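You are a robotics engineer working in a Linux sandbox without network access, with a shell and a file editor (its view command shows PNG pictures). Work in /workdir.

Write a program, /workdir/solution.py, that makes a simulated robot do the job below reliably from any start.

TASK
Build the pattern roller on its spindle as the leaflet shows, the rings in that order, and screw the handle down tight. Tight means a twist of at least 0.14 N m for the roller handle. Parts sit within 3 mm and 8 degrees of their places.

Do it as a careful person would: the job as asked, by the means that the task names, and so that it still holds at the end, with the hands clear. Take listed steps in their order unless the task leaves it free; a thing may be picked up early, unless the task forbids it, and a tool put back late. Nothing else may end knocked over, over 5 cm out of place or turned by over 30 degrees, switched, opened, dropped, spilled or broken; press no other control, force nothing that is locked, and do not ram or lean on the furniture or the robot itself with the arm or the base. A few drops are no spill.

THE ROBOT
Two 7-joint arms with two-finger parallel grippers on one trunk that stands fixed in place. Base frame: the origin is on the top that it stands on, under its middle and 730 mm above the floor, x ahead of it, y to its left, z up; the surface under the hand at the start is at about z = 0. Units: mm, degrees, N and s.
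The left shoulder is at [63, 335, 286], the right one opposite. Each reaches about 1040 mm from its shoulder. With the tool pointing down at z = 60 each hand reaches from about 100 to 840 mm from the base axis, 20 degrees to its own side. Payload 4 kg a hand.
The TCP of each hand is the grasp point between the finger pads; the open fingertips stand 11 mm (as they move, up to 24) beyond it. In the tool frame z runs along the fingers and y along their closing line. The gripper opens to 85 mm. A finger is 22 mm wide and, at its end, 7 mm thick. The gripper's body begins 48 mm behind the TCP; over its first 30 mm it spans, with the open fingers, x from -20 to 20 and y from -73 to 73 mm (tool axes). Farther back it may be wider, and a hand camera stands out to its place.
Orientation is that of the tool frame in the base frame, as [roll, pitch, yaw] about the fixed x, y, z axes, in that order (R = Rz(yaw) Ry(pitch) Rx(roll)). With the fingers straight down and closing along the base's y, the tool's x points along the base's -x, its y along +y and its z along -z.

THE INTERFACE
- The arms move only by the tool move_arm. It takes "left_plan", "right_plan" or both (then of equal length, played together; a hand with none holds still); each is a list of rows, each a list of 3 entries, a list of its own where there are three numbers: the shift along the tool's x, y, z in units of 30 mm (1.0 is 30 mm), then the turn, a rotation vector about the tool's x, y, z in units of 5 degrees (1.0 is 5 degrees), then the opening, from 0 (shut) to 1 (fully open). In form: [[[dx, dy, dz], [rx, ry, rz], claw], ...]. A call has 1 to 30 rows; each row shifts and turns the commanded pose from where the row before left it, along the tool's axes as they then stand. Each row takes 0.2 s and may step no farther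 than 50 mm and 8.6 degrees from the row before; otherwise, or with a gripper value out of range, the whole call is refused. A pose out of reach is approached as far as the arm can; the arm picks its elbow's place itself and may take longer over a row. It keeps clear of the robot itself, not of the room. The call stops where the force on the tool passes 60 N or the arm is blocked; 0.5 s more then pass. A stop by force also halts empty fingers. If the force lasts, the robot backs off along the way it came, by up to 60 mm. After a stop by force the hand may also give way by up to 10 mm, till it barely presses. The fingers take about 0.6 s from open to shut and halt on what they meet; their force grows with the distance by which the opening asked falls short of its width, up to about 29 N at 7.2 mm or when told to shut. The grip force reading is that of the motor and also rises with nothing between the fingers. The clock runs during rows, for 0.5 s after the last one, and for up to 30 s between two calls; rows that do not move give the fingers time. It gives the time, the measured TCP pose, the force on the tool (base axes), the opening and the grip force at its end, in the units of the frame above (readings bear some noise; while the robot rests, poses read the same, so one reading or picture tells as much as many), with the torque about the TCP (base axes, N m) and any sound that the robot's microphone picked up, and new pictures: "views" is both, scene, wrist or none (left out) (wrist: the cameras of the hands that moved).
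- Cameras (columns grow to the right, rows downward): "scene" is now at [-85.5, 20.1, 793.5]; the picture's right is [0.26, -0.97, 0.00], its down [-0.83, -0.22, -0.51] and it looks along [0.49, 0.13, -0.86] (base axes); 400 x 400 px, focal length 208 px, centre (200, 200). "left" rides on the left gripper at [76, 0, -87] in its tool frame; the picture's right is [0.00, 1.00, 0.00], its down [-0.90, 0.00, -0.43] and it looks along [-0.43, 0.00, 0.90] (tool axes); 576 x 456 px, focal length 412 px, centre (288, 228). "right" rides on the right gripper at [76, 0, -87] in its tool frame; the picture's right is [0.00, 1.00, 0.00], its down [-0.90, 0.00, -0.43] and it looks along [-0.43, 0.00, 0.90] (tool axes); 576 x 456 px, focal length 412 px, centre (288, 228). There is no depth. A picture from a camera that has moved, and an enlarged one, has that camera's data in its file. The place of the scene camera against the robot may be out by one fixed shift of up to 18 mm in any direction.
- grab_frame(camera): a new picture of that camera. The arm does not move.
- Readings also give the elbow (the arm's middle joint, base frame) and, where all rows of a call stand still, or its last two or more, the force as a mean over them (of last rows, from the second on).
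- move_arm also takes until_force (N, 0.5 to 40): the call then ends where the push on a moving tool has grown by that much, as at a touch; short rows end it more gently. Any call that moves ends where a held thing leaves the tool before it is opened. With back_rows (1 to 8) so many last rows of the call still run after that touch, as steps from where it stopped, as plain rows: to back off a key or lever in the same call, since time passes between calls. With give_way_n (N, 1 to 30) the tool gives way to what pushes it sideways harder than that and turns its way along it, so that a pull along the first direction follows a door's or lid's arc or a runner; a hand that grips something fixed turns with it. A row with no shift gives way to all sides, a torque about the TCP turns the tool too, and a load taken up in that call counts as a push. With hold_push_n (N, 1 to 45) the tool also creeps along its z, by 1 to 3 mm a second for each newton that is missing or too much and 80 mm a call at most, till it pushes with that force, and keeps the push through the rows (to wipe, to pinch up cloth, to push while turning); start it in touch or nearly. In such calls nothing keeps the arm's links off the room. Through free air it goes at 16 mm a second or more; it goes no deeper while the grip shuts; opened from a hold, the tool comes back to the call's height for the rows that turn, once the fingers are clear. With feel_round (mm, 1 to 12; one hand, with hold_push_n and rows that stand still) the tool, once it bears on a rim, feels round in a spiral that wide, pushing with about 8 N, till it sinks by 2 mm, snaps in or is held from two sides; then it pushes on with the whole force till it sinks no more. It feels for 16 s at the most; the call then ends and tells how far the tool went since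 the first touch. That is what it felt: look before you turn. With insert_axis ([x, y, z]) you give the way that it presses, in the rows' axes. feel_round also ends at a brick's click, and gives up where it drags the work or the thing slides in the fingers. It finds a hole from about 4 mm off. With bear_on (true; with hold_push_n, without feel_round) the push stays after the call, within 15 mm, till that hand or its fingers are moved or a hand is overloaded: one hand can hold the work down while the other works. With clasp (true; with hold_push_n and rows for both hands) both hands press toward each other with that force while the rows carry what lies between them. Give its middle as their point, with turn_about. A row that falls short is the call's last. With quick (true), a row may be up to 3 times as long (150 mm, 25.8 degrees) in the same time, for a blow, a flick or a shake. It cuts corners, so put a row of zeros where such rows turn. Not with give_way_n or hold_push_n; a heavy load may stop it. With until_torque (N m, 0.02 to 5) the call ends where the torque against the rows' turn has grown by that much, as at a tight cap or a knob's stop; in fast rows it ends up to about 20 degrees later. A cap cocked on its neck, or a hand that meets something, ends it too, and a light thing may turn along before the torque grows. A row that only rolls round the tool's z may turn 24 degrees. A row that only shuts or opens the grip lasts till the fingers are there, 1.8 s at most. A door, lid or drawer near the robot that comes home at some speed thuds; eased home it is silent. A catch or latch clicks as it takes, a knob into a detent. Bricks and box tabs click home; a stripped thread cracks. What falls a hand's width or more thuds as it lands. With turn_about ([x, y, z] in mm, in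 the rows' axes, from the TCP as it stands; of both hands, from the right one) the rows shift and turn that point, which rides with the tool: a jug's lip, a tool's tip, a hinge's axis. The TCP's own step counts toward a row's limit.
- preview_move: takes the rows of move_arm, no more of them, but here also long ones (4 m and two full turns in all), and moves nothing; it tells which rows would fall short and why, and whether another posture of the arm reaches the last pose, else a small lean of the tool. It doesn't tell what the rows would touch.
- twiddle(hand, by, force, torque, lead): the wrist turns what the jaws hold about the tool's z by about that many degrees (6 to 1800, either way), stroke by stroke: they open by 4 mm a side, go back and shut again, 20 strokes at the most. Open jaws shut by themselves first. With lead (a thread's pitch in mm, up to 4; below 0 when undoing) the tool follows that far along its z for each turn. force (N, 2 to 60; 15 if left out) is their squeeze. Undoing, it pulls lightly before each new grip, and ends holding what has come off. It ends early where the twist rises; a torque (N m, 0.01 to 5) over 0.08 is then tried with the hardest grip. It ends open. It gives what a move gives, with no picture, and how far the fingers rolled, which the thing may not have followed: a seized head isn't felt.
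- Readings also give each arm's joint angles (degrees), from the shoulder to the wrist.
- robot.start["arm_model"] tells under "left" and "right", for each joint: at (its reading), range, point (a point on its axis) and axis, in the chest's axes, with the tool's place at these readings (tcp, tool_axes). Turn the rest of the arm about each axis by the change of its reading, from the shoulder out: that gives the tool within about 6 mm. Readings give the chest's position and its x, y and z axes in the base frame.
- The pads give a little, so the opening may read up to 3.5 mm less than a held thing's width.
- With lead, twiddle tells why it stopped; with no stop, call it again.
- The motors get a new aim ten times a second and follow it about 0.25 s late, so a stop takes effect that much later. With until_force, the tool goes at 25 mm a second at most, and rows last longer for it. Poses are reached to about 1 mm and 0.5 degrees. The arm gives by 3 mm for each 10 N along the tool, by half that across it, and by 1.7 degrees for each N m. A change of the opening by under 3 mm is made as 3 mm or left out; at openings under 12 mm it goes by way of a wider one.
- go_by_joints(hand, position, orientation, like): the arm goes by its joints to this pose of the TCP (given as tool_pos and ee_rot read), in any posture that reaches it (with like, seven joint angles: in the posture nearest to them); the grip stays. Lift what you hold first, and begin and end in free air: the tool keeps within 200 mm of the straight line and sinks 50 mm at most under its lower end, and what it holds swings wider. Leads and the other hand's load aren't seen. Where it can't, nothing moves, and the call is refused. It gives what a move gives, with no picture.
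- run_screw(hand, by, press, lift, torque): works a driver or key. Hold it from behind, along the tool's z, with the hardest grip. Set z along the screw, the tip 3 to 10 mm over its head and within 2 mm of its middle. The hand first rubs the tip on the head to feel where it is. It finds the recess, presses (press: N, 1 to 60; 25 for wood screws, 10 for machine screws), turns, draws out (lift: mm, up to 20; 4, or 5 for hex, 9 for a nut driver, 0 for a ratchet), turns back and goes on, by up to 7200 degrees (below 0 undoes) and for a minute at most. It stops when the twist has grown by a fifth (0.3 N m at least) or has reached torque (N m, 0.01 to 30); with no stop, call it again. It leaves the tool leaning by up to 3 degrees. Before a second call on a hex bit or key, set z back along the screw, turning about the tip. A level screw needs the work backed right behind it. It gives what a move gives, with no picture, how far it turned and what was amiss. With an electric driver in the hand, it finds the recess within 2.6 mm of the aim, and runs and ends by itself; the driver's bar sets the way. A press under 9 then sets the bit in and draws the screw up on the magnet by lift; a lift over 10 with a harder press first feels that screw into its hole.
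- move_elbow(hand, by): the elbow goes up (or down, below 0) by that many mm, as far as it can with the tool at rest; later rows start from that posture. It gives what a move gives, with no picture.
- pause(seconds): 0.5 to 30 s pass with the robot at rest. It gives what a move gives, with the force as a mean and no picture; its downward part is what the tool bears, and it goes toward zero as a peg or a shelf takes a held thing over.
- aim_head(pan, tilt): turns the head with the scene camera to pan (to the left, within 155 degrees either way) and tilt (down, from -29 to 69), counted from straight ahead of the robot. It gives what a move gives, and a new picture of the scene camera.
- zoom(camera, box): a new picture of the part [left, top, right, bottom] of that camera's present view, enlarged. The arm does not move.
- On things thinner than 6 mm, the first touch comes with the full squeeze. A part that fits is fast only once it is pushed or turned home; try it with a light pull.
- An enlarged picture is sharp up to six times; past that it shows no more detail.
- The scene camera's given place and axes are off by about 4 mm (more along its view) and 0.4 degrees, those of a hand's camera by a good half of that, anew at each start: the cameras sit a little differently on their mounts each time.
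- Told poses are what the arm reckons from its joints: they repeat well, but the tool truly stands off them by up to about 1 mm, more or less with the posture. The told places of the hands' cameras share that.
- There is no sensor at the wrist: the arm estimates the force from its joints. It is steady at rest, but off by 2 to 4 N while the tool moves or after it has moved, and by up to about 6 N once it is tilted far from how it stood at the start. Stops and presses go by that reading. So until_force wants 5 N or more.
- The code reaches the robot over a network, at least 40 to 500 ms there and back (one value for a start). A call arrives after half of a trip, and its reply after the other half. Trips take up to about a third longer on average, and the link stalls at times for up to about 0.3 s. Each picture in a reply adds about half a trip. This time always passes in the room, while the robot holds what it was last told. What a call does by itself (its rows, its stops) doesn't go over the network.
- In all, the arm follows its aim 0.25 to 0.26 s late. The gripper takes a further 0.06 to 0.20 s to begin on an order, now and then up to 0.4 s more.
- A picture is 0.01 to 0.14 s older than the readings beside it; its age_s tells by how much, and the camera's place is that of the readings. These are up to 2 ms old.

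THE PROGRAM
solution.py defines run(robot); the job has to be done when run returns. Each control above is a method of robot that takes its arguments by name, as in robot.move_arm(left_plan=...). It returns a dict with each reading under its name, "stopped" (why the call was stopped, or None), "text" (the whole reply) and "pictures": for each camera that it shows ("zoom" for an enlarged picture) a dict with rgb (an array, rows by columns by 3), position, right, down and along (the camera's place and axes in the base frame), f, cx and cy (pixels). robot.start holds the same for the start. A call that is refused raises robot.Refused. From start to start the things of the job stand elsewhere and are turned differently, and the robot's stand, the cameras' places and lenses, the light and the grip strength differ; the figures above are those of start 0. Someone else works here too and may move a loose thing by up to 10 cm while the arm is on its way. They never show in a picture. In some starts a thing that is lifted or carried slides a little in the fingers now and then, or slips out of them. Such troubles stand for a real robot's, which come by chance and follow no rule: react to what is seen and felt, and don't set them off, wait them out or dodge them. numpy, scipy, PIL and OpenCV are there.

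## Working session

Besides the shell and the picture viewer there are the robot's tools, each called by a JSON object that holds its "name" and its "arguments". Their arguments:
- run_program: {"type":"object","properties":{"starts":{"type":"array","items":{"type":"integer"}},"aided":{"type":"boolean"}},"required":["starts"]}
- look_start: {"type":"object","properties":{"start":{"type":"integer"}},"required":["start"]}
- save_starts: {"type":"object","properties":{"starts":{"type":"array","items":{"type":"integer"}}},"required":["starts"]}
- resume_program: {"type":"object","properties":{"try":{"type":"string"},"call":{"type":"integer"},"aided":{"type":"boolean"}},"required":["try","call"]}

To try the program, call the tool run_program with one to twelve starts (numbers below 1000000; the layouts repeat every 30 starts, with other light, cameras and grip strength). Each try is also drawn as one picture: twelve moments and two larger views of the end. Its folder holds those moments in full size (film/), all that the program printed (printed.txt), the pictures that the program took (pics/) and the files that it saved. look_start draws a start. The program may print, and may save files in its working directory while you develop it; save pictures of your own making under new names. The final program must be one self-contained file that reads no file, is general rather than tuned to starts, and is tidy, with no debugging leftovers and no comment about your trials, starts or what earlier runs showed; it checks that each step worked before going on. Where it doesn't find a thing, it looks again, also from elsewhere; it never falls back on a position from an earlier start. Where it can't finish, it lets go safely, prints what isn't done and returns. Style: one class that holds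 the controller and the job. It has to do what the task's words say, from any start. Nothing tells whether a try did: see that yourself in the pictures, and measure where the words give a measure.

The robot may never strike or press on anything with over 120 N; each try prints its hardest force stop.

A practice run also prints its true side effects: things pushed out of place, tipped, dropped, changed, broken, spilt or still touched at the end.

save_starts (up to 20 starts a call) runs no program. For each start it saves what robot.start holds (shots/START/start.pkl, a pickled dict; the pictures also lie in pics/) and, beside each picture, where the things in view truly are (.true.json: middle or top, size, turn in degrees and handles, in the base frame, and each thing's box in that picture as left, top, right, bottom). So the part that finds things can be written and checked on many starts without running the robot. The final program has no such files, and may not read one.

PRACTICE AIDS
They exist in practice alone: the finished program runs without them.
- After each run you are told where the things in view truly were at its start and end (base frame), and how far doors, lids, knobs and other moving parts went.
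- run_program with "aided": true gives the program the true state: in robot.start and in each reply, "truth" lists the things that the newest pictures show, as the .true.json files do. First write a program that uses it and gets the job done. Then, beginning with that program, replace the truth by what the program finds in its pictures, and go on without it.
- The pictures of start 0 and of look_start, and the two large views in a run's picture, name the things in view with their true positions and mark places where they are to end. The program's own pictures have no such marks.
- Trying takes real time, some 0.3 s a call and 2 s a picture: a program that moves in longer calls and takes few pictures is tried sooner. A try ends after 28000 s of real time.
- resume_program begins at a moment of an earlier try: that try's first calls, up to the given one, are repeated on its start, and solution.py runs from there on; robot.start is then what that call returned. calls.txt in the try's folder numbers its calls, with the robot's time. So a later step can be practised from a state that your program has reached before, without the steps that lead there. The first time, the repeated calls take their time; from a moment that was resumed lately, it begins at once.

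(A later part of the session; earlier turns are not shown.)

View /workdir/pics/tmp.png

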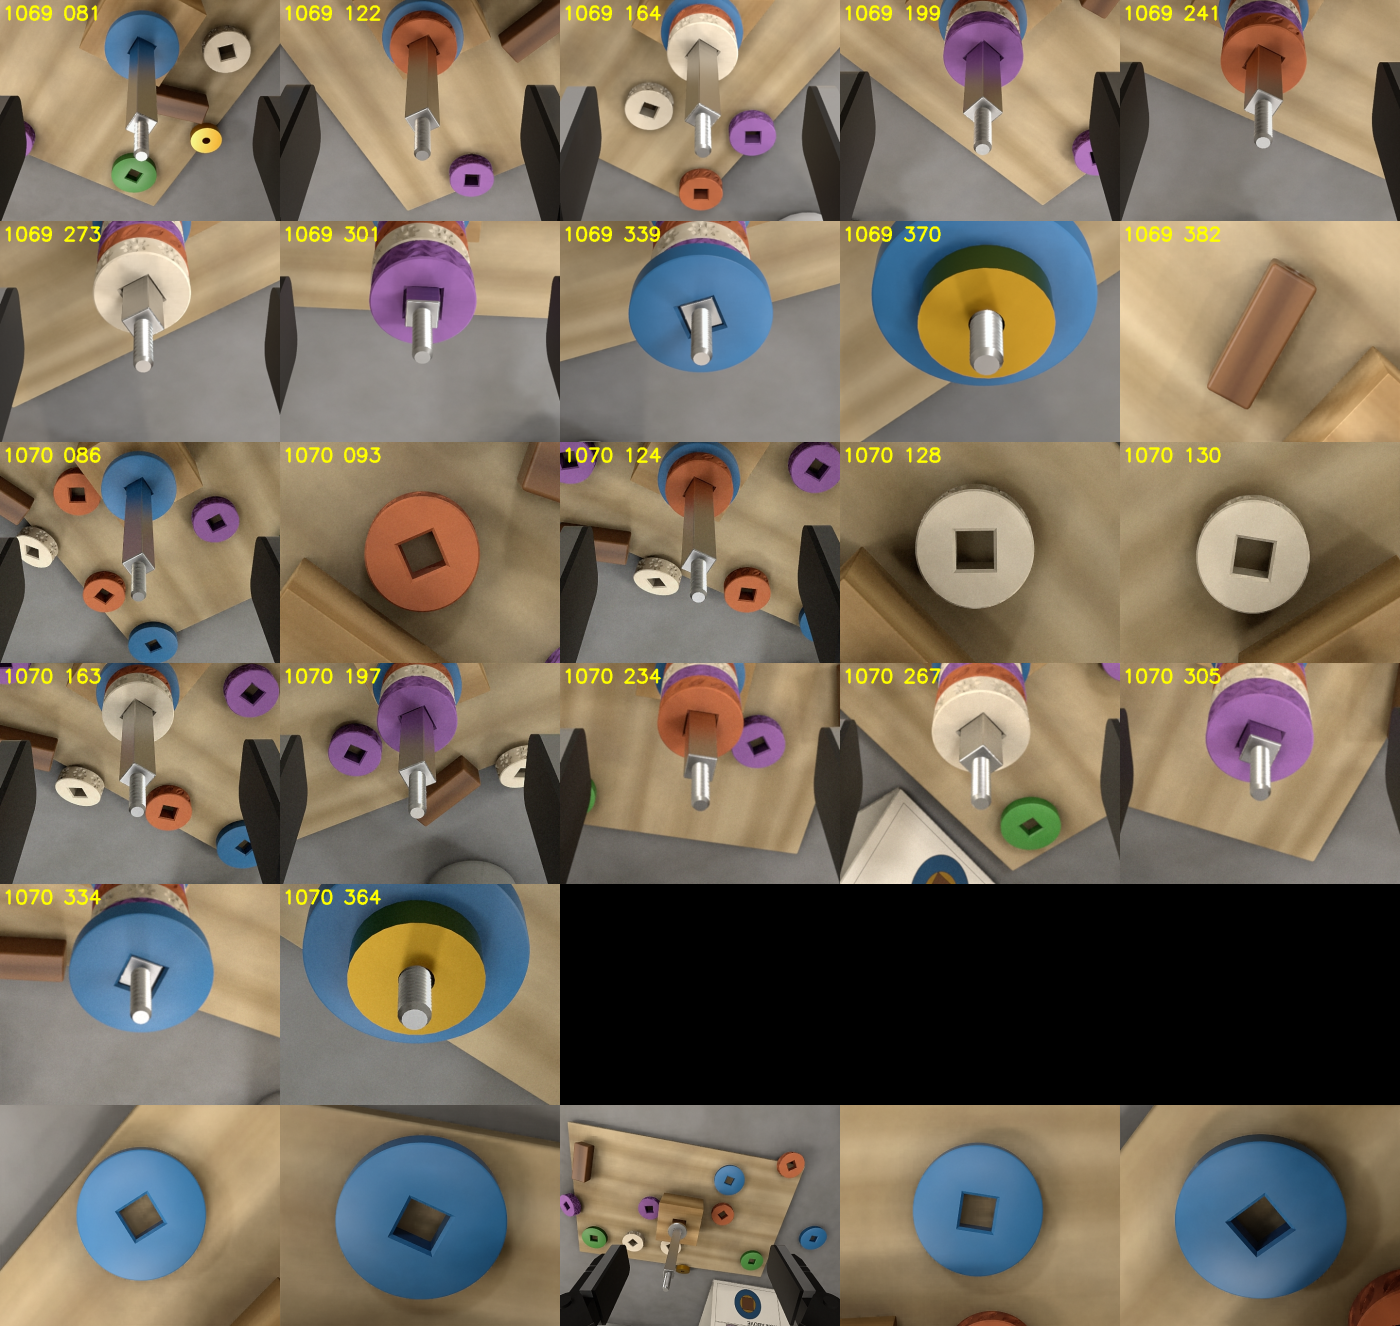

